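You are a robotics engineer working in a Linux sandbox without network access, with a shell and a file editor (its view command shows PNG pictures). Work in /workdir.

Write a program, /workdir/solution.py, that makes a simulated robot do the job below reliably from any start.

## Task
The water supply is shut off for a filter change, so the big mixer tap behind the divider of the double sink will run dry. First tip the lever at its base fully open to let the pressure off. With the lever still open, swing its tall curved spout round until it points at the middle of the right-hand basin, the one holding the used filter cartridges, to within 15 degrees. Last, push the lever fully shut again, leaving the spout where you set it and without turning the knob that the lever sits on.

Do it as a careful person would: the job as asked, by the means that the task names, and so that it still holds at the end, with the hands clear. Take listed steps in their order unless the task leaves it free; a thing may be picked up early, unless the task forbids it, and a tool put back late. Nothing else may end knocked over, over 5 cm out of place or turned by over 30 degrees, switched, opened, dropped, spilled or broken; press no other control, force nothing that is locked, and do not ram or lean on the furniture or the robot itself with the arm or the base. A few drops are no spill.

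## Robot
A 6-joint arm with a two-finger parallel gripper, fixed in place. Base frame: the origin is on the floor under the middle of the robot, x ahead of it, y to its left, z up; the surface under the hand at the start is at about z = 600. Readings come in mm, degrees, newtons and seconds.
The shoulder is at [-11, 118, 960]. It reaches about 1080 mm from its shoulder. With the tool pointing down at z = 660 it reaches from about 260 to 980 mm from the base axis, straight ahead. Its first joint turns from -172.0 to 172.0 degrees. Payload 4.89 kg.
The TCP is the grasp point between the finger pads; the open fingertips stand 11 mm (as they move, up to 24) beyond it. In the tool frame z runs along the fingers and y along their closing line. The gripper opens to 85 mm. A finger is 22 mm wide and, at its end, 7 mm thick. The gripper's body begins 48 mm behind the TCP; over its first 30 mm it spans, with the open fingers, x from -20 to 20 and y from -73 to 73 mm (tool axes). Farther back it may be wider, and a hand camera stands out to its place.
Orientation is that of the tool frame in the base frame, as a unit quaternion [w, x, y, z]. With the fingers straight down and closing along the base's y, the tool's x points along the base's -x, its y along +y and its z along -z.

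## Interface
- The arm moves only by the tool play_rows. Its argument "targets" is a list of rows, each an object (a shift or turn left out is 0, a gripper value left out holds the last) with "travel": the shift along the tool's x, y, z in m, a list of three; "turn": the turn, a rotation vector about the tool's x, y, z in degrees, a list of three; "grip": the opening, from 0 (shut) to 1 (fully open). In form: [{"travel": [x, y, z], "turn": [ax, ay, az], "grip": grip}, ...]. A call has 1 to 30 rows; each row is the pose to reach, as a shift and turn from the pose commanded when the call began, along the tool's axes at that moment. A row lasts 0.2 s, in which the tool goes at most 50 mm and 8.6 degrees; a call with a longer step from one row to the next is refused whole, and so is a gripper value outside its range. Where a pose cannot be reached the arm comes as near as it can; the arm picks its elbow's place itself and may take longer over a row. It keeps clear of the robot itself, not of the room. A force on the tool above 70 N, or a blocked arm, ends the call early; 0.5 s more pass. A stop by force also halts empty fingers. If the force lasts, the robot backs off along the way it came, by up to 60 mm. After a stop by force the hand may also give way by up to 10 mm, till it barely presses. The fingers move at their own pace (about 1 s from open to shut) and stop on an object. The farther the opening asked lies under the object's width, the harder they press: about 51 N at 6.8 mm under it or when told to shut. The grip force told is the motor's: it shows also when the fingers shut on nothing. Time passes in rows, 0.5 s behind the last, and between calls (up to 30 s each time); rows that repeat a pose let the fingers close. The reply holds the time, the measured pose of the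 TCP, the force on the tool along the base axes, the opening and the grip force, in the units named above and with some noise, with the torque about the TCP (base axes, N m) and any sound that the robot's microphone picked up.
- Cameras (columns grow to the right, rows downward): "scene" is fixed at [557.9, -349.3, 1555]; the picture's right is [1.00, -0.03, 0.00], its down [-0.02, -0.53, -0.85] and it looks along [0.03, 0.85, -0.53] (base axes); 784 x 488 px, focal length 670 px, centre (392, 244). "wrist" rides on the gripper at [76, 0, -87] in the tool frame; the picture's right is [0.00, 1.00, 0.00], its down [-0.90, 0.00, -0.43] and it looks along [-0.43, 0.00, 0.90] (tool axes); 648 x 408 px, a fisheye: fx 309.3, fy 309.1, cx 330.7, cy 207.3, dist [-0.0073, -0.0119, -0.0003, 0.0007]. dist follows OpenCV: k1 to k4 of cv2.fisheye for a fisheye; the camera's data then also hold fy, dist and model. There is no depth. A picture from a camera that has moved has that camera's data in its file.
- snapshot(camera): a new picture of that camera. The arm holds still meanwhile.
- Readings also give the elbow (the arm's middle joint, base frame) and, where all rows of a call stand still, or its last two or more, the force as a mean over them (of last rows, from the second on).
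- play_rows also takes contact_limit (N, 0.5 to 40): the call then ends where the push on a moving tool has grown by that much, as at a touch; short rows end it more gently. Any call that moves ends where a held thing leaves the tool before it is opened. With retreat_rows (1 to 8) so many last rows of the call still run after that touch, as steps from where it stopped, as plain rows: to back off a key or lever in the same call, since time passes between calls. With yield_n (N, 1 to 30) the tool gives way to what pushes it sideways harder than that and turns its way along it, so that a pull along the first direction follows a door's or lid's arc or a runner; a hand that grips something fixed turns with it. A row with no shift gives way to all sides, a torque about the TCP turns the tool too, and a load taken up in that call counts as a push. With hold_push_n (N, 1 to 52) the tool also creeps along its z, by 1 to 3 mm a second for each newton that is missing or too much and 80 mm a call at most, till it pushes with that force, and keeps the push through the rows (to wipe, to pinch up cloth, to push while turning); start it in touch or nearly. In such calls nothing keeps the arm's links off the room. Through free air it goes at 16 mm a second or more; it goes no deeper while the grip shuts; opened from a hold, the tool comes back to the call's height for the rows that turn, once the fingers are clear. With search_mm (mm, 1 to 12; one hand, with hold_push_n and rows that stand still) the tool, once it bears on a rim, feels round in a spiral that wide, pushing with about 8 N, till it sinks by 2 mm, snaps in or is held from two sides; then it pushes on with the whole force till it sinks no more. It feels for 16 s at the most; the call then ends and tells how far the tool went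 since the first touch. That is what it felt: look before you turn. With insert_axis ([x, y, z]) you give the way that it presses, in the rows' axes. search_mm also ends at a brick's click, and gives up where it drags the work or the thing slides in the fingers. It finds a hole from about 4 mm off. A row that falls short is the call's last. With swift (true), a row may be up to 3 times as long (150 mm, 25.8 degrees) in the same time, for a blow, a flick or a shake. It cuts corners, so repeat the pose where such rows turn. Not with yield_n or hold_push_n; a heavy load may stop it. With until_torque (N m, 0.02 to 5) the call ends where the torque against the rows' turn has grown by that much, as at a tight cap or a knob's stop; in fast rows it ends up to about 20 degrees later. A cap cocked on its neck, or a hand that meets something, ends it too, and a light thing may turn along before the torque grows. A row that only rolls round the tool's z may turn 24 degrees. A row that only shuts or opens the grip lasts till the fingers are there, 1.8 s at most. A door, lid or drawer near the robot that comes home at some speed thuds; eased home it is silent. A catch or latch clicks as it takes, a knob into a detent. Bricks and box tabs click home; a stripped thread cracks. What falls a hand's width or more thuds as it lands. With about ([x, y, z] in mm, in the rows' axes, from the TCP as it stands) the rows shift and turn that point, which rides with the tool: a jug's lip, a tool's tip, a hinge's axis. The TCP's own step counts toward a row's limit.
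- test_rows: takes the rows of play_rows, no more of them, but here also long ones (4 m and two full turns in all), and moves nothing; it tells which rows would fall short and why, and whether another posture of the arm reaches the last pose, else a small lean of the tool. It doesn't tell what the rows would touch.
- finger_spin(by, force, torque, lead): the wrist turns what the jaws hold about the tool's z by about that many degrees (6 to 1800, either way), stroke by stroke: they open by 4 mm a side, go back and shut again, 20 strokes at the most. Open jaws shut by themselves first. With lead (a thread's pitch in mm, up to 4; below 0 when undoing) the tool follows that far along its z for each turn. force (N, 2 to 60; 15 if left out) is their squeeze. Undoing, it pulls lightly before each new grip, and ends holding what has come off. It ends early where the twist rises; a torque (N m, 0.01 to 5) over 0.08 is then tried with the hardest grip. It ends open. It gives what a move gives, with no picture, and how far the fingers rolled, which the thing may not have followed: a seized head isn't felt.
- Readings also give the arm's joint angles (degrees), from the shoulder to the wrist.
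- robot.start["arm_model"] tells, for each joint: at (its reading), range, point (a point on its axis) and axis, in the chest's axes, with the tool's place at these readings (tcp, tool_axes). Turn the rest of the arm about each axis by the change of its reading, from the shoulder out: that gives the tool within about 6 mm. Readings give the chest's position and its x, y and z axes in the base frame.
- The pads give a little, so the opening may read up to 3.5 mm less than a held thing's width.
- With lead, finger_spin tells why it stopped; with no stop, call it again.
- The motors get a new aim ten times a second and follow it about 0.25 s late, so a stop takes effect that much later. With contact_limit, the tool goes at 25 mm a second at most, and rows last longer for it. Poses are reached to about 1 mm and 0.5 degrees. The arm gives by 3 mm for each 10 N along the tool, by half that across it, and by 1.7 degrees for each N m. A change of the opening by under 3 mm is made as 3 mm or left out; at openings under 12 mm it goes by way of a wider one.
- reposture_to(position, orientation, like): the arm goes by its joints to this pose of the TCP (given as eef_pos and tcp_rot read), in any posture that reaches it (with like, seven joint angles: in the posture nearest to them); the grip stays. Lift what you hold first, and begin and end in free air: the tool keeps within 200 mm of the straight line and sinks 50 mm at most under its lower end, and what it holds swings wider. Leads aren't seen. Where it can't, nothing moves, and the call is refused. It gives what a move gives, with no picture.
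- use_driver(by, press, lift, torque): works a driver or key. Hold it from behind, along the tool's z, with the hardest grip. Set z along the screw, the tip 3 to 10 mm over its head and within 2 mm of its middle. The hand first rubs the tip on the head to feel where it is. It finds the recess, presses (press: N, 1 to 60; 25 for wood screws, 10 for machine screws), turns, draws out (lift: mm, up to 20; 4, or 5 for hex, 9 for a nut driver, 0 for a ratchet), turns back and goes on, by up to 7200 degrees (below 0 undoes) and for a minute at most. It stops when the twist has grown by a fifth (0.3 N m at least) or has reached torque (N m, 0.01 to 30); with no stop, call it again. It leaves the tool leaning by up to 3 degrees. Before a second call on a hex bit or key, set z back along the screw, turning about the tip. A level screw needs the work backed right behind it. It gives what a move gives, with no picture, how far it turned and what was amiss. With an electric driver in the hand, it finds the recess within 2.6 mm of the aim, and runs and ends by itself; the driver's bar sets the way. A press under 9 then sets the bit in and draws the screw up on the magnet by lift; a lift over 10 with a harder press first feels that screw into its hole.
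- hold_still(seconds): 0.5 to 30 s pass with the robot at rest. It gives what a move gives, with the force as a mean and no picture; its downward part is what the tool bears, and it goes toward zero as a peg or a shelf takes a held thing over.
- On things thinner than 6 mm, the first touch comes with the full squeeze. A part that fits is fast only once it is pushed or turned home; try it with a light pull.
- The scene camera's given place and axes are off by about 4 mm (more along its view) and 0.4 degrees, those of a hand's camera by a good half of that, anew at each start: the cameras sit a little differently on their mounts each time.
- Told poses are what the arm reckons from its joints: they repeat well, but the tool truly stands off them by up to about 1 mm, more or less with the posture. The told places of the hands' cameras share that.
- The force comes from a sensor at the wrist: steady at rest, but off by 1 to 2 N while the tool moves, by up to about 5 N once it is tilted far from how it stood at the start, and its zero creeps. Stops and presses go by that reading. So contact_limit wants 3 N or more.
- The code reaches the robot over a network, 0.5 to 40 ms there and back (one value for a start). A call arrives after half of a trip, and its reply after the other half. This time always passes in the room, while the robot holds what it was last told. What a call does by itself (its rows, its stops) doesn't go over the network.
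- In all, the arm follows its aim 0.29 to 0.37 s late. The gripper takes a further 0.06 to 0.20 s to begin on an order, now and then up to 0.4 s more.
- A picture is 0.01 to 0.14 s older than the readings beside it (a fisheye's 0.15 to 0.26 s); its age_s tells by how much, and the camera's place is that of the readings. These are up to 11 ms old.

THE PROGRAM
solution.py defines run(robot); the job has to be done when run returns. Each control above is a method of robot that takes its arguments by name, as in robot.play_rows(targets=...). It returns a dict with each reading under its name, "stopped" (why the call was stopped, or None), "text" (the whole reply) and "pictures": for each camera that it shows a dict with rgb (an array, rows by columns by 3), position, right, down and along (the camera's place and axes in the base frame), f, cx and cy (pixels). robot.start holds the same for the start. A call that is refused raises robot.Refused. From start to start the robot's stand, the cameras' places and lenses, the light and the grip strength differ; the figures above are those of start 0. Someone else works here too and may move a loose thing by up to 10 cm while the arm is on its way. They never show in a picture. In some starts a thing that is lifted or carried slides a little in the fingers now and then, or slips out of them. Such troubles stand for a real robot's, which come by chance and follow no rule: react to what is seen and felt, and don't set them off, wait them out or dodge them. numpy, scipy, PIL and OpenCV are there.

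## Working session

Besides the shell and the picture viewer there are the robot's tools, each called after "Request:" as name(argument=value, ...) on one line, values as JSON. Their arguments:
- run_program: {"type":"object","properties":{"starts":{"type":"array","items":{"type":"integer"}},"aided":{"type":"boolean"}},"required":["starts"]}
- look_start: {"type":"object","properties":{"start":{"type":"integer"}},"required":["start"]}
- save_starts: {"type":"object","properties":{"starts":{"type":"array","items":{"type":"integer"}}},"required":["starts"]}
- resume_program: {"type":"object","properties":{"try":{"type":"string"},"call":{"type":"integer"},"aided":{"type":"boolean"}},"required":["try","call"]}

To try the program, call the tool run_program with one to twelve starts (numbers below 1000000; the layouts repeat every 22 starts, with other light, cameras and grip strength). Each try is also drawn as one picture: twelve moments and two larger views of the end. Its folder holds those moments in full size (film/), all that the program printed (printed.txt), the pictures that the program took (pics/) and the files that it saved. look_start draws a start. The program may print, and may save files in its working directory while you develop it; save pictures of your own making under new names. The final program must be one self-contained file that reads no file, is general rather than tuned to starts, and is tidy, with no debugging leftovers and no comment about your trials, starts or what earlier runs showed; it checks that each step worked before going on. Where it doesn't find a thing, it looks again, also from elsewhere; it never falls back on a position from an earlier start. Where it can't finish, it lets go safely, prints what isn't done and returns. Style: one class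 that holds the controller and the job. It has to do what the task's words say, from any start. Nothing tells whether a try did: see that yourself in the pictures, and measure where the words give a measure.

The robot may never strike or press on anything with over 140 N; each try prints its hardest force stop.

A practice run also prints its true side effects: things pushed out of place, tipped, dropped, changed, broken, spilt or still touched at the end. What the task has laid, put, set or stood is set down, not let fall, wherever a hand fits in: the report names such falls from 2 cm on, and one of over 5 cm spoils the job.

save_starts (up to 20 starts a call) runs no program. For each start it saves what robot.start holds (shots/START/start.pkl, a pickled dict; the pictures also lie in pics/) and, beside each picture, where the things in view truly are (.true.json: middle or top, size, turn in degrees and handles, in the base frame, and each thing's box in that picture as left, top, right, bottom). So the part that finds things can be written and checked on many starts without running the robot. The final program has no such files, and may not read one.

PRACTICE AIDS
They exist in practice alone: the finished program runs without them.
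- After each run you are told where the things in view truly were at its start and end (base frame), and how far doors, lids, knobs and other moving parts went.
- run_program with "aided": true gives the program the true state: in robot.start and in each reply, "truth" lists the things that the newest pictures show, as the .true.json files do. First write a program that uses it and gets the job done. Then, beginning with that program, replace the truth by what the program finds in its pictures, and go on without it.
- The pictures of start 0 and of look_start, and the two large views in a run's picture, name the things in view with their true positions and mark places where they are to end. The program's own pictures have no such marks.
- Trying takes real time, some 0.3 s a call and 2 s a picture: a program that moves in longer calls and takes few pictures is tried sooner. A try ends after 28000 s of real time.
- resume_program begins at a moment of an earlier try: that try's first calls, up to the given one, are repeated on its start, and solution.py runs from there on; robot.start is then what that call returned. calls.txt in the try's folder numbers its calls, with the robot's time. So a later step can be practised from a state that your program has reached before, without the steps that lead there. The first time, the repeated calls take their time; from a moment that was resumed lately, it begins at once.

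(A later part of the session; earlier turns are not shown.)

```bash
cd /workdir && cat work/core.py
```

```text
"""Opens the mixer tap's lever, swings its spout over the right-hand basin, shuts the lever.

The tap and the sink are found by fitting their outline to the edges in the pictures.
Lever and spout are pinched and turned about their own axes, and each step is checked
by feel and by sight.

Lengths are in mm, angles in degrees, forces in N. The tap's frame has its origin where
the spout's axis meets the sink's rim, x towards the sink's front, y to the right, z up.
A pose is a pair (position, rotation matrix).
"""
import cv2
import numpy as np
from scipy import fft
from scipy.spatial.transform import Rotation

X, Y, Z = np.eye(3)

# The shape of the tap, in its own frame.
TUBE_RADIUS = 11.7
ARCH_RADIUS = 102.5
ARCH_CENTRE_Z = 270.6
BODY_RADIUS = 21.7
KNOB_RADIUS = 20.5
KNOB_FACE = np.array([72.5, -2.8, 55.6])
LEVER_PIVOT = np.array([59.7, -2.8, 55.6])
LEVER_RADIUS = 4.0
LEVER_TRAVEL = 28.0

# The shape of the sink: back, front, left and right edge of each rectangle.
LEFT_BASIN = np.array([-12.0, 376.4, -432.8, -42.2])
RIGHT_BASIN = np.array([38.4, 373.1, -12.1, 311.5])
SINK_RIM = np.array([-34.5, 397.5, -469.4, 331.4])
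COUNTER_FRONT = 505.7

# What is expected of each fitted quantity, and within how much.
PRIORS = {
    "basin": (RIGHT_BASIN, np.full(4, 10.0)),
    "wrist": (np.zeros(6), np.array([2.5, 2.5, 4.0, 0.25, 0.25, 0.25])),
    "scene": (np.zeros(6), np.array([4.0, 4.0, 6.0, 0.4, 0.4, 0.4])),
}
LARGE_PARTS = ("sink", "riser", "body", "knob", "arch")
EDGE_CONTRAST = 0.06    # step in log brightness that counts as half an edge
CHANCE_SUPPORT = 0.3    # the support that an outline gets from mere clutter
LEAST_SUPPORT = 0.45    # the support below which an outline counts as not seen
GOOD_SUPPORT = 0.5      # the support from which no further look is needed

# Where the hand's camera looks from, and at what. Low views show the lever against the wall.
SINK_VIEW = ([420, -20, 480], [150, -20, 90])
SPOUT_VIEWS = [([370, -50, 540], [60, 0, 320]), ([400, -120, 480], [60, 0, 300]),
               ([400, -50, 440], [60, 0, 270])]
LEVER_VIEWS = [([300, -40, 100], [60, 10, 15]), ([330, -130, 100], [60, 10, 5]),
               ([300, -15, 85], [60, 10, 5]), ([300, -80, 130], [60, 10, 40])]

# For each angle of the tap: the part that shows it, the values to try, and the views.
SIGHTS = {
    "spout": ("arch", np.arange(-100.0, 101.0, 1.5), SPOUT_VIEWS),
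    "lever": ("lever", np.arange(-3.0, LEVER_TRAVEL + 4), LEVER_VIEWS),
    "knob": ("lever", np.arange(0.0, 181.0), LEVER_VIEWS),
}

# The hand.
CAMERA_AT = np.array([76.0, 0.0, -87.0])
CAMERA_TILT = 25.4
FULL_GAP = 85.0
LEVER_HOLD = 56.0       # where the lever is pinched, from its pivot
SPOUT_HOLD = 50.0       # where the spout is pinched, in degrees past the arch's top
STOP_PUSH = 8.0         # growth of the force that tells a stop
MOST_PUSH = 58.0        # the force at which a turn is given up
MOST_LAG = 25.0         # the hand's lag behind its aim at which a turn is given up

ATTEMPTS = 3
LEVER_TOLERANCE = 4.0
SPOUT_TOLERANCE = 5.0
KNOB_TOLERANCE = 4.0


def unit(vector):
    return vector / np.linalg.norm(vector, axis=-1, keepdims=True)


def rotation(axis, angle):
    return Rotation.from_rotvec(np.asarray(axis) * angle, degrees=True).as_matrix()


def rotation_between(a, b):
    """The rotation vector, along the axes of a, that turns a into b."""
    return Rotation.from_matrix(a.T @ b).as_rotvec(degrees=True)


def direction(azimuth, lean=90.0):
    """The unit vector that leans from z by lean towards the azimuth."""
    return rotation(Z, azimuth) @ rotation(Y, lean) @ Z


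def turned(pose, pivot, axis, angle):
    turn = rotation(axis, angle)
    return pivot + turn @ (pose[0] - pivot), turn @ pose[1]


def backed_off(pose, distance):
    return pose[0] - distance * pose[1][:, 2], pose[1]


def segment(start, end, count):
    """Points and tangents along a straight line."""
    points = np.linspace(start, end, count)
    return points, np.tile(unit(points[-1] - points[0]), (count, 1))


def arc(centre, first, second, radius, angles):
    """Points and tangents along a circle that runs from the first axis to the second."""
    angles = np.radians(angles)[:, None]
    cos, sin = np.cos(angles), np.sin(angles)
    return centre + radius * (cos * first + sin * second), cos * second - sin * first


def sink_edges(right_basin, count):
    """Points and tangents of the sink's edges; the brighter side is to the tangent's right."""
    edges = [segment([COUNTER_FRONT, 500, 0], [COUNTER_FRONT, -600, 0], 2 * count)]
    for back, front, left, right in (LEFT_BASIN, right_basin, SINK_RIM):
        corners = np.array([[back, left, 0], [front, left, 0], [front, right, 0], [back, right, 0]])
        for start, end in zip(corners, np.roll(corners, -1, axis=0)):
            rounding = 25 * unit(end - start)
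            edges.append(segment(start + rounding, end - rounding, count))
    return tuple(np.vstack(column) for column in zip(*edges))


def project(picture, points):
    """Pixels of points given along the camera's axes, and whether they are in view."""
    x, y, depth = np.moveaxis(points, -1, 0)
    off_axis = np.hypot(x, y) + 1e-9
    angle = np.arctan2(off_axis, depth)
    if picture.get("model") == "fisheye":
        radius = angle * np.polyval([*picture["dist"][::-1], 1.0], angle ** 2)
    else:
        radius = np.tan(np.minimum(angle, 1.2))
    column = picture["cx"] + picture["f"] * radius * x / off_axis
    row = picture["cy"] + picture.get("fy", picture["f"]) * radius * y / off_axis
    height, width = picture["rgb"].shape[:2]
    in_view = (angle < 1.0) & (column > 5) & (column < width - 6) & (row > 5) & (row < height - 6)
    return np.stack([column, row], axis=-1), in_view


def behind_hand(view, points):
    """Whether the open hand hides points, given in the base frame, from its own camera."""
    if view["camera"] != "wrist":
        return np.zeros(points.shape[:-1], bool)
    rays = (points - view["pose"][0]) @ view["tool_axes"]
    at_fingers = CAMERA_AT + rays * CAMERA_AT[0] / np.maximum(-rays[..., :1], 1e-6)
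    side, ahead = np.abs(at_fingers[..., 1]), at_fingers[..., 2]
    return (ahead < -35) | ((ahead < 34) & (side > 28) & (side < 105))


def behind_balls(eye, points, centres, radii):
    """Whether any of the balls lies between the eye and each point."""
    distances = np.linalg.norm(points - eye, axis=1, keepdims=True)
    nearest = unit(points - eye) @ (centres - eye).T
    miss = ((centres - eye) ** 2).sum(axis=1) - nearest ** 2
    return ((miss < radii ** 2) & (nearest > 0) & (nearest + 0.7 * radii < distances)).any(axis=1)


class TapJob:
    """The arm's controller and the job at the tap."""

    def __init__(self, robot):
        self.robot = robot
        self.reading = robot.start
        self.command = self.measured_pose()
        self.at_work = False
        self.rest_force = np.zeros(3)
        self.to_do = ["open the lever", "swing the spout", "shut the lever", "check the result"]
        self.state = None

    # ------------------------------------------------------------------ the job

    def run(self):
        try:
            self.find_tap()
            knob_at_start = self.angle("knob")
            self.set_lever(LEVER_TRAVEL)
            self.to_do.pop(0)
            self.aim_spout()
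            self.to_do.pop(0)
            self.set_lever(0.0)
            self.to_do.pop(0)
            self.check_result(knob_at_start)
        except (RuntimeError, self.robot.Refused) as trouble:
            self.let_go_safely()
            print(f"Stopped: {trouble}. Not done: {', '.join(self.to_do)}.")

    def find_tap(self):
        """Finds and measures the tap, looking round if the first pictures don't show it."""
        views = [self.view(name, picture) for name, picture in self.reading["pictures"].items()]
        position, axes = self.command
        drawn_in = position * [0.85, 0.85, 1.0]
        swivels = [0, 50, -50]
        while not (self.locate(views) and self.survey()):
            if not swivels:
                raise RuntimeError("the tap was not found")
            self.move((drawn_in, rotation(Z, swivels.pop(0)) @ axes), gap=FULL_GAP)
            self.settle()
            views = [self.snapshot("scene"), self.snapshot("wrist")]

    def survey(self):
        """Measures tap, basin and camera mounting from near by; tells whether the tap is there."""
        high_views = [self.look(*SINK_VIEW), self.look(*SPOUT_VIEWS[0])]
        self.fit_from_rough(high_views, ["place", "wrist"])
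        if self.tap_support(high_views) < LEAST_SUPPORT:
            return False
        low_views = [self.look(*place) for place in LEVER_VIEWS[:2]]
        unknowns = ["place", "basin", "wrist", "spout"]
        self.fit(high_views + low_views, LARGE_PARTS, unknowns, (5, 4, 3, 2, 2))
        self.see("knob", low_views)
        return True

    def set_lever(self, goal):
        """Tips the lever to its stop at the goal, without turning the knob."""
        for _ in range(ATTEMPTS):
            pivot, hinge, point, pinch = self.lever_pinch()
            at_stop = self.take_hold(pinch, 2 * LEVER_RADIUS) and self.turn_to_stop(
                pivot, hinge if goal > 0 else -hinge, point, abs(goal - self.angle("lever")))
            self.let_go()
            self.go_to_front()
            if self.lever_is_at(goal) and at_stop:
                return
        raise RuntimeError("the lever did not come to its stop")

    def lever_is_at(self, goal):
        """Looks whether the lever stands at that one of its two stops."""
        self.see("lever")
        seen = np.clip(self.angle("lever"), 0.0, LEVER_TRAVEL)
        is_there = abs(seen - goal) < LEVER_TOLERANCE
        self.state["lever"][0] = goal if is_there else seen
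        return is_there

    def aim_spout(self):
        """Swings the spout till it points at the middle of the right-hand basin."""
        self.see("spout")
        for _ in range(ATTEMPTS):
            pivot, point, pinch = self.spout_pinch()
            swing = self.spout_error()
            if self.take_hold(pinch, 2 * TUBE_RADIUS):
                self.turn_by(pivot, Z if swing > 0 else -Z, point, abs(swing))
            self.let_go(upward=True)
            self.see("spout")
            if abs(self.spout_error()) < SPOUT_TOLERANCE:
                break
        else:
            raise RuntimeError("the spout does not point at the basin")
        if not self.lever_is_at(LEVER_TRAVEL):
            raise RuntimeError("the lever did not stay open")

    def check_result(self, knob_at_start):
        """Looks whether knob and spout have stayed put; this leaves the hand high and clear."""
        self.see("knob")
        self.see("spout")
        knob_turn, spout_error = abs(self.angle("knob") - knob_at_start), abs(self.spout_error())
        if spout_error > 2 * SPOUT_TOLERANCE:
            raise RuntimeError("the spout did not stay where it was set")
        if knob_turn > KNOB_TOLERANCE:
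            raise RuntimeError(f"the knob has turned by {knob_turn:.0f} degrees")
        print(f"Done: the lever was opened and shut again, the spout is {spout_error:.1f} degrees "
              f"off the basin's middle, and the knob has turned by {knob_turn:.1f}.")

    def spout_error(self):
        """The swing that is left till the spout points at the basin's middle."""
        back, front, left, right = self.state["basin"]
        return np.degrees(np.arctan2(left + right, back + front)) - self.angle("spout")

    # ------------------------------------------------------------------ holding and turning

    def lever_pinch(self):
        """Pivot, hinge axis, point to hold and hand pose for the lever, in the base frame.

        The hand leans away from the spout, and its pads face the way that the lever tips.
        """
        origin, axes = self.tap_pose(self.state)
        hinge, along = self.lever_axes(self.state)
        beside_spout = self.angle("spout") - np.copysign(60, self.angle("spout"))
        back = rotation(hinge, self.angle("lever")) @ direction(beside_spout, 28)
        point = LEVER_PIVOT + LEVER_HOLD * along
        pinch = self.pinch_pose(point + 10 * back, back, along, -Y)
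        return origin + axes @ LEVER_PIVOT, axes @ hinge, origin + axes @ point, pinch

    def spout_pinch(self):
        """Pivot, point to hold and hand pose for the spout, in the base frame."""
        origin, axes = self.tap_pose(self.state)
        outward, back = direction(self.angle("spout")), direction(self.angle("spout"), SPOUT_HOLD)
        point = ARCH_RADIUS * (outward + back) + ARCH_CENTRE_Z * Z
        along = direction(self.angle("spout"), SPOUT_HOLD + 90)
        return origin, origin + axes @ point, self.pinch_pose(point, back, along, outward)

    def pinch_pose(self, position, back, along, camera_side):
        """The hand's pose, coming from back, for a rod that runs along; from the tap's frame."""
        closing = unit(np.cross(back, along))
        if np.cross(back, closing) @ camera_side < 0:
            closing = -closing
        return self.in_base(position, np.stack([np.cross(back, closing), closing, -back], axis=1))

    def take_hold(self, pinch, width):
        """Closes the fingers on a rod of that width; tells whether they have it."""
        self.move(backed_off(pinch, 140), gap=width + 32)
        self.at_work = True
        if not (self.try_move(backed_off(pinch, 55), step=25)
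                and self.try_move(pinch, step=8, contact_limit=5)):
            return False
        self.settle()
        self.rest_force = np.array(self.reading["wrist_force"])
        self.set_gap(0)
        return width - 4 < self.reading["finger_gap"] < width + 6

    def turner(self, pivot, axis, point):
        """A function that turns the holding hand about the axis, through angles from here.

        It returns how far the held point has truly come, and how hard it resists:
        infinitely hard if the arm was stopped or could not follow.
        """
        start, (position, axes) = self.command, self.measured_pose()
        in_hand = axes.T @ (point - position)
        first_way = unit(np.cross(axis, point - pivot))

        def turn(angles):
            stopped = self.play([turned(start, pivot, axis, angle) for angle in angles])
            position, axes = self.measured_pose()
            way = unit(np.cross(axis, position + axes @ in_hand - pivot))
            come = np.degrees(np.arctan2(np.cross(first_way, way) @ axis, first_way @ way))
            if stopped or np.linalg.norm(position - self.command[0]) > MOST_LAG:
                return come, np.inf
            return come, (self.rest_force - self.reading["wrist_force"]) @ way

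        return turn

    def turn_to_stop(self, pivot, axis, point, expected):
        """Turns the held part on to its stop; tells whether that is felt where it is expected."""
        turn = self.turner(pivot, axis, point)
        asked, come, push, sliding_push = 0.0, 0.0, 0.0, 0.0
< truncated lines 338-392 >
...ase(self, position, axes):
        origin, tap_axes = self.tap_pose(self.state)
        return origin + tap_axes @ position, tap_axes @ axes

    def play(self, poses, gap=None, **options):
        """Runs the hand through the poses; returns why it was stopped, or None."""
        position, axes = self.command
        rows = [{"travel": (axes.T @ (to - position) / 1000).tolist(),
                 "turn": rotation_between(axes, to_axes).tolist()} for to, to_axes in poses]
        if gap is not None:
            rows = [dict(row, grip=gap / FULL_GAP) for row in rows]
        self.reading = self.robot.play_rows(targets=rows, **options)
        self.command = self.measured_pose() if self.reading["stopped"] else poses[-1]
        return self.reading["stopped"]

    def try_move(self, pose, gap=None, step=40, **options):
        """Moves the free hand straight to the pose; tells whether it got there."""
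        for _ in range(4):
            position, axes = self.command
            shift, turn = pose[0] - position, rotation_between(axes, pose[1])
            count = int(max(np.linalg.norm(shift) / step, np.linalg.norm(turn) / 7)) + 1
            shares = np.arange(1, count + 1)[:29] / count
            poses = [(position + share * shift, axes @ rotation(turn, share)) for share in shares]
            stopped = self.play(poses + poses[-1:], gap, **options)
            position, axes = self.command = self.measured_pose()
            if stopped:
                return False
            if (np.linalg.norm(pose[0] - position) < 2
                    and np.linalg.norm(rotation_between(axes, pose[1])) < 1.2):
                return True
        return False

    def move(self, pose, **options):
        if not self.try_move(pose, **options):
            raise RuntimeError(f"the arm fell short ({self.reading['stopped'] or 'out of reach'})")

    def set_gap(self, gap):
        self.play([self.command], gap)
        self.play([self.command] * 2)

    def settle(self):
        self.play([self.command] * 3)

    # ------------------------------------------------------------------ looking

    def view(self, camera, picture):
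        """A picture with its camera's pose and its brightness and colour, on a log scale."""
        axes = np.stack([picture["right"], picture["down"], picture["along"]], axis=1)
        logs = np.log(cv2.GaussianBlur(np.float32(picture["rgb"]), (0, 0), 0.7) + 12)
        brightness = logs.mean(axis=2, keepdims=True)
        return {"camera": camera, "picture": picture, "tool_axes": self.measured_pose()[1],
                "pose": (np.array(picture["position"]), Rotation.from_matrix(axes).as_matrix()),
                "shades": np.dstack([brightness, 2 * (logs - brightness)])}

    def snapshot(self, camera):
        return self.view(camera, self.robot.snapshot(camera=camera)["pictures"][camera])

    def look(self, eye, target):
        """A picture by the hand's camera from eye to target, both in the tap's frame."""
        along = unit(np.subtract(target, eye))
        right = unit(np.cross(Z, along))
        axes = np.stack([np.cross(right, along), right, along], axis=1) @ rotation(Y, CAMERA_TILT)
        self.move(self.in_base(eye - axes @ CAMERA_AT, axes), gap=FULL_GAP)
        self.settle()
        return self.snapshot("wrist")

    def see(self, name, views=()):
        """Measures an angle of the tap from two places, and from more if it is not clear."""
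        places = SIGHTS[name][2]
        views = list(views) or [self.look(*place) for place in places[:2]]
        while (support := self.find(name, views)) < GOOD_SUPPORT and len(views) < len(places):
            views.append(self.look(*places[len(views)]))
        if support < LEAST_SUPPORT:
            raise RuntimeError(f"the {name} is not seen")

    # ------------------------------------------------------------------ the model

    @staticmethod
    def first_state(place):
        """All that is fitted to the pictures, for a tap at the place (x, y, z, yaw)."""
        return {"place": place, **{name: np.zeros(1) for name in SIGHTS},
                **{name: mean.copy() for name, (mean, _) in PRIORS.items()}}

    def angle(self, name):
        return float(self.state[name][0])

    @staticmethod
    def tap_pose(state):
        return state["place"][:3], rotation(Z, state["place"][3])

    @staticmethod
    def lever_axes(state):
        """The axis about which the lever tips open, and the way that the lever points."""
        shut = rotation(X, state["knob"][0]) @ Y
        hinge = np.cross(shut, X)
        return hinge, rotation(hinge, state["lever"][0]) @ shut

    def tubes(self, state, part):
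        """A part as a list of (centres, tangents, radius); a radius of 0 is a sharp edge."""
        if part == "sink":
            return [(*sink_edges(state["basin"], 14), 0.0)]
        if part == "riser":
            return [(*segment(122 * Z, ARCH_CENTRE_Z * Z, 16), TUBE_RADIUS)]
        if part == "body":
            return [(*segment(22 * Z, 104 * Z, 12), BODY_RADIUS)]
        if part == "knob":
            return [(*segment(KNOB_FACE - 48 * X, KNOB_FACE - 4 * X, 8), KNOB_RADIUS),
                    (*arc(KNOB_FACE, Y, Z, KNOB_RADIUS, np.arange(0, 360, 15)), 0.0)]
        if part == "arch":
            outward = direction(state["spout"][0])
            centre = ARCH_RADIUS * outward + ARCH_CENTRE_Z * Z
            return [(*arc(centre, -outward, Z, ARCH_RADIUS, np.arange(6, 181, 6)), TUBE_RADIUS)]
        along = self.lever_axes(state)[1]
        return [(*segment(LEVER_PIVOT + 26 * along, LEVER_PIVOT + 68 * along, 14), LEVER_RADIUS)]

    def camera_pose(self, view, state):
        """The camera's pose in the tap's frame, corrected for its mounting."""
        origin, tap_axes = self.tap_pose(state)
        (position, axes), mounting = view["pose"], state[view["camera"]]
        return (tap_axes.T @ (position + axes @ mounting[:3] - origin),
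                tap_axes.T @ axes @ rotation(mounting[3:], 1.0))

    def outline(self, eye, state, parts):
        """Points, tangents and weights of the parts' outline as seen from the eye."""
        pieces = []
        for part in parts:
            for centres, tangents, radius in self.tubes(state, part):
                weights = np.full(len(centres), 0.5 if part == "sink" else 1.0)
                if radius == 0:
                    pieces.append((centres, tangents, weights))
                    continue
                to_eye = np.cross(tangents, np.cross(eye - centres, tangents))
                sine = np.minimum(radius / np.linalg.norm(to_eye, axis=1, keepdims=True), 0.9)
                aside = np.sqrt(1 - sine ** 2) * np.cross(tangents, unit(to_eye))
                for side in (aside, -aside):
                    points = centres + radius * (side + sine * unit(to_eye))
                    pieces.append((points, tangents, weights))
        return [np.concatenate(column) for column in zip(*pieces)]

    def outline_pixels(self, view, state, parts):
        eye, axes = self.camera_pose(view, state)
        return project(view["picture"], (self.outline(eye, state, parts)[0] - eye) @ axes)[0]

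    def edges(self, view, state, parts, reach):
        """The edges in the picture that lie within reach (pixels) across the parts' outline.

        Returns, for each point of the outline, whether it can be seen, the edge's pixel
        and normal, its strength from 0 to 1, and the point's weight.
        """
        eye, axes = self.camera_pose(view, state)
        points, tangents, weights = self.outline(eye, state, parts)
        pixels, visible = project(view["picture"], (points - eye) @ axes)
        along = unit(project(view["picture"], (points + tangents - eye) @ axes)[0] - pixels + 1e-9)
        normals = along[:, ::-1] * [1, -1]

        solids = [tube for part in {"riser", "body", "knob", *parts} - {"sink"}
                  for tube in self.tubes(state, part) if tube[2] > 0]
        radii = np.concatenate([np.full(len(centres), 0.95 * r) for centres, _, r in solids])
        origin, tap_axes = self.tap_pose(state)
        visible &= ~behind_balls(eye, points, np.vstack([tube[0] for tube in solids]), radii)
        visible &= ~behind_hand(view, origin + points @ tap_axes.T)

        offsets = np.arange(-reach - 0.75, reach + 0.76, 0.25)
        across = pixels[:, None] + offsets[:, None] * normals[:, None]
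        profile = np.mean([cv2.remap(view["shades"], np.float32(across + slide * along[:, None]),
                                     None, cv2.INTER_CUBIC) for slide in range(-2, 3)], axis=0)
        steps = np.linalg.norm(profile[:, 4:] - profile[:, :-4], axis=2)
        inner = steps[:, 1:-1]
        peaks = inner * ((inner >= steps[:, :-2]) & (inner > steps[:, 2:]))
        strengths, offsets = peaks / (peaks + EDGE_CONTRAST), offsets[3:-3]
        best = np.argmax(strengths * np.exp(-1.4 * (offsets / reach) ** 2), axis=1)
        strengths = strengths[np.arange(len(best)), best]
        return visible, pixels + offsets[best, None] * normals, normals, strengths, weights

    def support(self, views, parts, state=None, reach=1.0):
        """How well the pictures bear out the parts' outline, from 0 to 1."""
        found = [self.edges(view, state or self.state, parts, reach) for view in views]
        seen = np.concatenate([strengths[visible] for visible, _, _, strengths, _ in found])
        doubt = 0.1 * sum(len(visible) for visible, *_ in found)
        return (seen.sum() + doubt * CHANCE_SUPPORT) / (len(seen) + doubt)

    def fit(self, views, parts, unknowns, reaches):
        """Adjusts the unknowns till the parts' outline lies on the edges in the pictures."""
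        slots = [(name, i) for name in unknowns for i in range(len(self.state[name]))]
        for reach in reaches:
            found = [self.edges(view, self.state, parts, reach) for view in views]
            trust = np.concatenate([visible * (strengths > 0.33) * strengths * weights
                                    for visible, _, _, strengths, weights in found])

            def misses():
                return trust * np.concatenate([
                    ((self.outline_pixels(view, self.state, parts) - pixels) * normals).sum(axis=1)
                    for view, (_, pixels, normals, _, _) in zip(views, found)])

            first, slopes = misses(), []
            for name, i in slots:
                self.state[name][i] += 0.01
                slopes.append((misses() - first) / 0.01)
                self.state[name][i] -= 0.01
            slopes = np.array(slopes)
            stiffness = np.array([PRIORS[name][1][i] ** -2 if name in PRIORS else 0.01
                                  for name, i in slots])
            strain = np.array([self.state[name][i] - PRIORS[name][0][i] if name in PRIORS else 0.0
                               for name, i in slots])
            change = np.zeros(len(slots))
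            for _ in range(5):
                weighted = slopes / (1 + ((first + change @ slopes) / (0.2 * reach)) ** 2)
                change = -np.linalg.solve(weighted @ slopes.T + np.diag(stiffness),
                                          weighted @ first + stiffness * strain)
            for (name, i), by in zip(slots, change):
                self.state[name][i] += by

    def find(self, name, views):
        """Sets an angle of the tap to what suits the pictures best; returns its support."""
        part, angles, _ = SIGHTS[name]
        guesses = [{**self.state, name: np.array([angle])} for angle in angles]
        self.state = max(guesses, key=lambda guess: self.support(views, (part,), guess, 1.5))
        self.fit(views, (part,), [name], (2, 1.5))
        return self.support(views, (part,))

    def fit_from_rough(self, views, unknowns):
        """Fits first the sink, whose edges are the plainest, and then the tap with it."""
        self.fit(views, ("sink",), unknowns, (14, 12, 10, 8, 6, 4))
        self.find("spout", views)
        self.fit(views, LARGE_PARTS, unknowns + ["spout"], (6, 4, 3, 2))

    def tap_support(self, views):
        return (self.support(views, ("sink",)) + self.support(views, ("riser", "arch"))) / 2

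    def locate(self, views):
        """Sets the tap's place from pictures taken anywhere; tells whether it is seen there."""
        results = []
        for place in self.sink_guesses(views):
            self.state = self.first_state(place)
            self.fit_from_rough(views, ["place", "scene", "wrist"])
            results.append((max(self.tap_support([view]) for view in views), self.state))
        support, self.state = max(results, key=lambda result: result[0])
        return support > GOOD_SUPPORT

    def sink_guesses(self, views, count=3, cell=8.0, size=360):
        """The likeliest places (x, y, z, yaw) of the sink, by matching its plan to top views."""
        coordinates = (np.arange(size) - size // 2) * cell
        within_reach = np.hypot(*np.meshgrid(coordinates, coordinates)) < 1100
        heights = np.arange(650.0, 951.0, 20.0)
        spectra = fft.fft2([sum(self.top_view_slopes(view, coordinates, height) for view in views)
                            for height in heights])
        points, tangents = sink_edges(RIGHT_BASIN, 50)
        found = []
        for yaw in np.arange(0.0, 360.0, 2.0):
            turn = rotation(Z, yaw)
            cells = np.int32(np.round(points @ turn.T / cell))
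            bright = np.cross(tangents, Z) @ turn.T
            plan = np.zeros((size, size), np.complex64)
            np.add.at(plan, (cells[:, 1], cells[:, 0]), bright[:, 0] + 1j * bright[:, 1])
            scores = fft.ifft2(spectra * fft.fft2(plan).conj()).real * within_reach
            level, row, column = np.unravel_index(scores.argmax(), scores.shape)
            place = [coordinates[column], coordinates[row], heights[level], yaw]
            found.append((scores.max(), place))
        guesses = []
        for _, place in sorted(found, reverse=True):
            if all(np.cos(np.radians(place[3] - other[3])) < 0.99 for other in guesses):
                guesses.append(np.array(place))
        return guesses[:count]

    @staticmethod
    def top_view_slopes(view, coordinates, height):
        """The brightness gradient, as x + iy, of the picture cast onto a level plane."""
        x, y = np.meshgrid(coordinates, coordinates)
        points = np.dstack([x, y, np.full_like(x, height)])
        pixels, visible = project(view["picture"], (points - view["pose"][0]) @ view["pose"][1])
        visible = cv2.erode(np.uint8(visible & ~behind_hand(view, points)), np.ones((3, 3)))
        brightness = cv2.GaussianBlur(view["shades"][..., 0], (0, 0), 1.2)
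        top_view = cv2.remap(brightness, np.float32(pixels), None, cv2.INTER_LINEAR)
        down, right = np.gradient(cv2.GaussianBlur(top_view, (0, 0), 0.7))
        slopes = right + 1j * down
        return np.complex64(visible * slopes / (np.abs(slopes) + EDGE_CONTRAST))


def run(robot):
    TapJob(robot).run()
```

```bash
cd /workdir && cat work/debug_tail.py; echo -------; cat work/fault_tail.py; echo -------; cat work/lib.py; echo -------; cat work/kin.py; echo ------; cat work/t_clear.py; ls shots | wc -l; ls runs
```

```text
# ---- development only
import pickle
np.set_printoptions(suppress=True, linewidth=200, precision=2)


LOG = []


class Traced(TapJob):
    shots = None

    def say(self, *a):
        LOG.append(f"[{self.reading.get('clock', 0):6.1f}] " + " ".join(map(str, a)))

    def snapshot(self, camera):
        v = super().snapshot(camera)
        self.shots.append(dict(camera=camera, picture=v["picture"], tool_axes=v["tool_axes"], pose=v["pose"],
                               state={k: x.copy() for k, x in (self.state or {}).items()}))
        return v

    def locate(self, views):
        ok = super().locate(views)
        self.say("locate", ok, self.state["place"], self.state["spout"])
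        return ok

    def survey(self):
        ok = super().survey()
        self.say("survey", ok, {k: v for k, v in self.state.items() if k != "scene"})
        return ok

    def tap_support(self, views):
        s = super().tap_support(views)
        if s > .45: self.say("tap support", round(s, 2))
        return s

    def find(self, name, views):
        s = super().find(name, views)
        if self.shots:
            self.say(name, self.state[name], round(s, 2), len(views))
        return s

    def take_hold(self, pinch, width):
        ok = super().take_hold(pinch, width)
        self.say("hold", ok, self.reading["finger_gap"], self.reading["grasp_force"],
                 np.array(self.reading["wrist_force"]) - self.rest_force, self.reading["stopped"])
        return ok

    def turner(self, *a):
        turn = super().turner(*a)

        def traced(angles):
            r = turn(angles)
            self.say("  turn %.1f come %.1f push %.1f" % (angles[-1], *r),
                     np.array(self.reading["wrist_force"]) - self.rest_force, np.array(self.reading["torque"]), self.reading["finger_gap"])
            return r
        return traced

    def set_gap(self, gap):
        super().set_gap(gap)
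        self.say("gap", gap, self.reading["finger_gap"])

    def try_move(self, pose, *a, **k):
        ok = super().try_move(pose, *a, **k)
        if not ok:
            self.say("SHORT", pose[0], self.command[0], self.reading["text"])
        return ok


def run(robot):
    job = Traced(robot)
    job.shots = []
    try:
        job.run()
    finally:
        job.say("end")
        open("log.txt", "w").write("\n".join(LOG))
        pickle.dump(job.shots, open("views.pkl", "wb"))
-------


class Faulty(Traced):
    n_hold = n_stop = n_by = 0

    def take_hold(self, pinch, width):
        self.n_hold += 1
        if self.n_hold == 1:
            pinch = backed_off(pinch, 36)       # closes on air
        return super().take_hold(pinch, width)

    def turn_to_stop(self, pivot, axis, point, expected):
        self.n_stop += 1
        if self.n_stop == 1:                    # only half way
            self.turn_by(pivot, axis, point, 13)
            return False
        ok = super().turn_to_stop(pivot, axis, point, expected)
        return ok and self.n_stop != 3          # shut, but not believed

    def turn_by(self, pivot, axis, point, wanted):
        if wanted > 40:
            self.n_by += 1
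            wanted -= 25 if self.n_by == 1 else 0
        super().turn_by(pivot, axis, point, wanted)


class Quitter(Traced):
    def turn_by(self, pivot, axis, point, wanted):
        super().turn_by(pivot, axis, point, 20)
        raise RuntimeError("injected")


def run(robot):
    job = (Faulty if robot.start["eef_pos"][1] < 0 or FAULTY else Quitter)(robot)
    job.shots = []
    job.run()
    print("\n".join(l for l in LOG if " turn " not in l)[-2500:])
    open("log.txt", "w").write("\n".join(LOG))
FAULTY = True
-------
import numpy as np, cv2, json, pickle
from scipy.spatial.transform import Rotation as Rot
def project(p, P):
    P=np.asarray(P,float); d=P-np.asarray(p['position'],float)
    x=d@np.asarray(p['right']); y=d@np.asarray(p['down']); z=d@np.asarray(p['along'])
    if p.get('model')=='fisheye':
        r=np.hypot(x,y)+1e-9; t=np.arctan2(r,z); k=p['dist']; t2=t*t
        td=t*(1+t2*(k[0]+t2*(k[1]+t2*(k[2]+t2*k[3]))))
        u=p['cx']+p['f']*td*x/r; v=p['cy']+p['fy']*td*y/r
        bad=t>1.25
    else:
        zz=np.maximum(z,1e-3); u=p['cx']+p['f']*x/zz; v=p['cy']+p['f']*y/zz; bad=z<1
    return np.stack([np.where(bad,-1e4,u),np.where(bad,-1e4,v)],-1)
def load(i): return pickle.load(open(f'/workdir/shots/{i}/start.pkl','rb'))
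def truth(i):
    T={}
    for c in ['scene','wrist']:
        for th in json.load(open(f'/workdir/shots/{i}/pics/000_{c}.true.json'))['things']: T.setdefault(th['name'],{}).update(th)
    return T
def frame(T):
    """origin on the spout axis at floor; columns: front, right, up"""
    a=np.array(T['mixer lever']['axis']); r=np.array([a[0],a[1],0]); r/=np.linalg.norm(r)
    f=np.cross(r,[0,0,1]); o=np.array(T['mixer spout']['pivot'],float); o[2]=0
    return o,np.stack([f,r,[0,0,1]],1)
def rect(p,o,R,z,f0=-150,f1=650,r0=-650,r1=650,s=1.0):
    F,Rr=np.meshgrid(np.arange(f0,f1,s),np.arange(r0,r1,s),indexing='ij')
    P=o+np.stack([F,Rr,np.full_like(F,z,dtype=float)],-1)@R.T
    uv=project(p,P).astype(np.float32)
    return cv2.remap(p['rgb'][...,::-1],uv[...,0],uv[...,1],cv2.INTER_CUBIC)
-------
from lib import *
from scipy.optimize import least_squares
def unit(v):
    v=np.asarray(v,float); return v/np.linalg.norm(v)
AM=load(0)['arm_model']; IDX=[0,1,3,4,5,6]
def fk(q):
    R=np.eye(3); t=np.zeros(3); pts=[];axs=[]
    for j,a in zip(IDX,q):
        p=np.array(AM['point'][j])+[0,0,960]; w=unit(AM['axis'][j])
        pts.append(R@p+t); axs.append(R@w)
        Q=Rot.from_rotvec(w*np.radians(a-AM['at'][j])).as_matrix()
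        t=R@(p-Q@p)+t; R=R@Q
    return R@(np.array(AM['tcp'])+[0,0,960])+t, R@np.array(AM['tool_axes']).T, np.array(pts),np.array(axs)
def ik(p,R,q0):
    def r(q):
        a,B,_,_=fk(q); return np.r_[a-p,300*Rot.from_matrix(B.T@R).as_rotvec()]
    s=least_squares(r,q0,method='lm',xtol=1e-5); return s.x,np.linalg.norm(s.fun)
def cap(a,b,r,n=8): return np.c_[np.linspace(a,b,n),np.full(n,r)]
def body(q,gap):
    p,R,P,A=fk(q); B={}
    T=lambda v:p+R@np.array(v,float)
    h=gap/2
    B['finger']=np.vstack([cap(T([x,s*(h+4),20-gap*.15]),T([x,s*(h+6),-14-gap*.15]),5) for s in(1,-1) for x in(-6,6)])
    B['link']=np.vstack([cap(T([x,s*(h+16),-20-gap*.15]),T([x,s*(35+h*.62),-55]),11) for s in(1,-1) for x in(-9,9)]+[cap(T([x,s*(35+h*.62),-55]),T([x,s*30,-80]),11) for s in(1,-1) for x in(-9,9)])
    B['grip']=cap(T([0,0,-85]),T([0,0,-150]),40)
    B['cam']=np.vstack([cap(T([83,0,-100]),T([40,0,-120]),25),cap(T([-50,0,-95]),T([-50,0,-115]),24)])
    B['w3']=cap(T([0,0,-150]),T([0,0,-260]),45)
    B['w2']=np.vstack([cap(P[4],P[4]+(P[4]-P[5]+ (P[5]-P[4])@A[5]*A[5])*0,45),cap(P[4]+A[4]*15,p-242*R[:,2],45)])
    B['w1']=cap(P[4],P[3]+unit(P[3]-P[4])*15,48)
    B['fore']=cap(P[3],P[2]+(P[3]-P[2])@A[2]*A[2],42,14)
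    return B
def room(spout,lever=0):
    O={}
    def arch(o,ang,Ra,z0,zend,r):
        e=np.array([np.cos(np.radians(ang)),np.sin(np.radians(ang)),0]); Z=np.array([0,0,1.]); th=np.linspace(0,np.pi,30)[:,None]; o=np.array(o,float)
        return np.vstack([cap(o+Z*790,o+Z*z0,r,30),np.c_[o+e*Ra*(1-np.cos(th))+Z*(z0+Ra*np.sin(th)),np.full(30,r)],cap(o+e*2*Ra+Z*z0,o+e*2*Ra+Z*zend,r)])
    O['spout']=arch([0,0,0],spout,102.5,1061,1040,12.5)
    O['body']=np.vstack([cap([0,0,790],[0,0,890],22),cap([0,-3,846],[60,-3,846],21)])
    O['thin']=arch([0,288,0],-30,65,1010,975,7)
    O['cart']=np.vstack([cap([f,r,800],[f,r,835],36,3) for f,r in[(345,105),(275,155),(225,220),(290,255)]])
    O['bottles']=np.vstack([cap([f,r,800],[f,r,z],40) for f,r,z in[(0,350,1050),(40,395,1010),(100,400,940)]])
    return O
def clear(q,gap,o,F,spout,skip=()):
    B=body(q,gap); O=room(spout); out={}
    for bn,b in B.items():
        c=(b[:,:3]-o)@F; r=b[:,3]
        D={on:(np.linalg.norm(c[:,None]-x[None,:,:3],axis=2)-r[:,None]-x[None,:,3]).min() for on,x in O.items()}
        D['wall']=(c[:,0]+65-r).min(); D['counter']=(c[:,2]-800-r).min()
        D['cupb']=(np.linalg.norm(np.maximum(np.c_[c[:,0]-165,c[:,1]+265,1355-c[:,2]],0),axis=1)-r).min()
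        D['mast']=(np.linalg.norm(b[:,:2]-[-90,-170],axis=1)-r-28).min()
        for on,d in D.items():
            if (bn,on) not in skip: out[bn,on]=d
    return sorted(out.items(),key=lambda x:x[1])
STANDS=[frame(truth(i)) for i in (0,1,2)]
def show(name,p,R,gap,spout,skip=()):
    print(name,np.round(p),'u',(-R[:,2]).round(2),'x',R[:,0].round(2))
    for o,F in STANDS:
        P=o+F@p; a=np.degrees(np.arctan2(P[1],P[0]-60))-12
        q,e=ik(P,F@R,[a,20,90,120,70,-40])
        print('    ',q.round(),round(e),' '.join(f'{a}/{b}:{d:.0f}' for (a,b),d in clear(q,gap,o,F,spout,skip)[:4]))
def direction(az,lean):
    az,lean=np.radians([az,lean]); return np.array([np.sin(lean)*np.cos(az),np.sin(lean)*np.sin(az),np.cos(lean)])
PV=np.array([60.3,-2.8,846]); EL=np.radians(42); D0=np.array([0,np.cos(EL),np.sin(EL)]); H=np.cross(D0,[1,0,0])
def tip(a): return Rot.from_rotvec(H*np.radians(a)).as_matrix()
def grasp(u,t,pt,side,deep=12):
    z=-u; y=unit(np.cross(u,t)); x=np.cross(y,z)
    if x@side<0: x,y=-x,-y
    return pt-deep*z,np.stack([x,y,z],1)
if __name__=='__main__':
    for name,az,lean,sp,side in [('open',20,25,-42,[1,1,0]),('open',45,20,-42,[1,1,0]),('open',20,25,-42,[-1,-1,0]),('close',-25,30,35,[1,1,0]),('close',-25,30,35,[-1,-1,0]),('close',-30,25,35,[-1,-1,0])]:
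        p,R=grasp(direction(az,lean),D0,PV+56*D0,np.array(side))
        print('== y.h',(R[:,1]@H).round(2))
        for a in (0,28): show(f'{name} {az} {lean} {a}',PV+tip(a)@(p-PV),tip(a)@R,35,sp)
------
import os; os.environ['OMP_NUM_THREADS']='1'; os.environ['OPENBLAS_NUM_THREADS']='1'
import sys; sys.path.insert(0,'..')
from kin import *
import core as S, inspect
np.set_printoptions(suppress=True,linewidth=200,precision=1)
class Mock:
    Refused=type('Refused',(Exception,),{})
    def __init__(s,i):
        s.start=load(i); s.o,s.F=frame(truth(i))
        ja=[v for k,v in s.start.items() if 'joint' in k][0]
        s.q=np.array(ja)[IDX]; w,x,y,z=s.start['tcp_rot']
        s.p=np.array(s.start['eef_pos']); s.R=Rot.from_quat([x,y,z,w]).as_matrix(); s.gap=85; s.spout=-42.2; s.lever=0; s.held=None
    def play_rows(s,targets,**kw):
        p0,R0=s.p,s.R; worst={}; last=(p0,R0); J=[]
        who=[f.function for f in inspect.stack()[2:7] if f.function not in('try_move','move','<listcomp>')][:3]
        for t in targets:
            s.p=p0+R0@np.array(t['travel'])*1000; s.R=R0@Rot.from_rotvec(t['turn'],degrees=True).as_matrix()
            assert np.linalg.norm(s.p-last[0])<=50 and np.degrees(Rot.from_matrix(last[1].T@s.R).magnitude())<=8.6
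            last=(s.p,s.R)
            if 'grip' in t: s.gap=t['grip']*85
            s.q,e=ik(s.p,s.R,s.q); J.append(s.q)
            if s.gap==0: s.gap=24.6 if s.p[2]>1000 else 9.8
            sp=s.spout
            if s.gap==24.6:
                l=(s.p-s.o)@s.F; sp=s.spout=np.degrees(np.arctan2(l[1],l[0]))
            for k,d in clear(s.q,s.gap,s.o,s.F,sp)[:5]: worst[k]=min(worst.get(k,1e9),d)
        if np.linalg.norm(s.p-p0)>3 and s.gap not in (9.8,):
            print(who,((s.p-s.o)@s.F-[0,0,790]).round(),s.q.round(),round(e),' '.join(f'{a}/{b}:{d:.0f}' for (a,b),d in sorted(worst.items(),key=lambda x:x[1])[:4]))
        x,y,z,w=Rot.from_matrix(s.R).as_quat()
        return dict(eef_pos=s.p,tcp_rot=[w,x,y,z],stopped=None,wrist_force=[0,0,0],finger_gap=s.gap)
class J(S.TapJob):
    def locate(s,v):
        r=s.robot; s.state=s.first_state(np.r_[r.o[:2],790.4,np.degrees(np.arctan2(r.F[1,0],r.F[0,0]))]); return True
    def fit(s,*a): pass
    def snapshot(s,c): return None
    def support(s,*a): return 1
    def find(s,name,v):
        s.state[name][0]=dict(spout=s.robot.spout,lever=s.robot.lever,knob=42)[name]; return 1 if len(v)>=min(N,3 if name=='spout' else 4) else 0
    def turn_to_stop(s,p,a,pt,e):
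        r=super().turn_to_stop(p,a,pt,e); s.robot.lever=28-s.robot.lever; return True
N=int(sys.argv[2]); S.LEVER_TOLERANCE=.3
J(Mock(int(sys.argv[1]))).run()
126
003_start0
003_start1
003_start2
004_start0
007_start0
007_start1
007_start2
008_start0
008_start1
008_start2
009_start15
009_start2
010_start100
010_start101
010_start102
010_start103
010_start104
010_start105
010_start106
010_start107
010_start108
011_start18
011_start55
011_start63
```

```bash
cd /workdir && sed -n 330,396p work/core.py
```

```text
        return turn

    def turn_to_stop(self, pivot, axis, point, expected):
        """Turns the held part on to its stop; tells whether that is felt where it is expected."""
        turn = self.turner(pivot, axis, point)
        asked, come, push, sliding_push = 0.0, 0.0, 0.0, 0.0
        while push < MOST_PUSH:
            near_stop = come > expected - LEVER_TOLERANCE
            if come > expected + 2 * LEVER_TOLERANCE:
                return False
            if not near_stop:
                sliding_push = max(sliding_push, push)
            elif push > sliding_push + STOP_PUSH:
                break
            steps = asked + np.array([1.0] if near_stop or push > MOST_PUSH / 2 else [1.5, 3.0])
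            asked = steps[-1]
            come, push = turn(steps)
        if np.isinf(push):
            return False
        turn(np.linspace(asked, min(asked, come + 2.5), 5)[1:])
        return come > expected - LEVER_TOLERANCE

    def turn_by(self, pivot, axis, point, wanted):
        """Turns the held part by the wanted angle, unless it resists too much."""
        turn = self.turner(pivot, axis, point)
        asked, come, push = 0.0, 0.0, 0.0
        while come < wanted - 0.5 and push < MOST_PUSH:
            stride = min(wanted - come, 15.0 if come > 1 and push < MOST_PUSH / 3 else 2.0)
            steps = np.linspace(asked, asked + stride, 6)[1:]
            asked = steps[-1]
            come, push = turn(steps)
        if not np.isinf(push):
            turn([come])

    def let_go(self, upward=False):
        """Opens the fingers and draws the hand straight back, or straight up."""
        self.set_gap(min(self.reading["finger_gap"] + 28, FULL_GAP))
        position, axes = self.command
        self.move((position + 100 * Z, axes) if upward else backed_off(self.command, 80), step=14)
        self.at_work = False

    def let_go_safely(self):
        try:
            if self.at_work:
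                self.let_go()
        except (RuntimeError, self.robot.Refused) as trouble:
            print(f"The hand could not be drawn clear: {trouble}.")

    def go_to_front(self):
        """Takes the hand, without turning it, out of the spout's sweep in front of the tap."""
        origin, axes = self.tap_pose(self.state)
        front, _, up = axes.T @ (self.command[0] - origin)
        self.move((origin + axes @ [max(front, 2 * ARCH_RADIUS), 0, up], self.command[1]))

    # ------------------------------------------------------------------ moving the arm

    def measured_pose(self):
        w, x, y, z = self.reading["tcp_rot"]
        return np.array(self.reading["eef_pos"]), Rotation.from_quat([x, y, z, w]).as_matrix()

    def in_base(self, position, axes):
        origin, tap_axes = self.tap_pose(self.state)
        return origin + tap_axes @ position, tap_axes @ axes

    def play(self, poses, gap=None, **options):
        """Runs the hand through the poses; returns why it was stopped, or None."""
```

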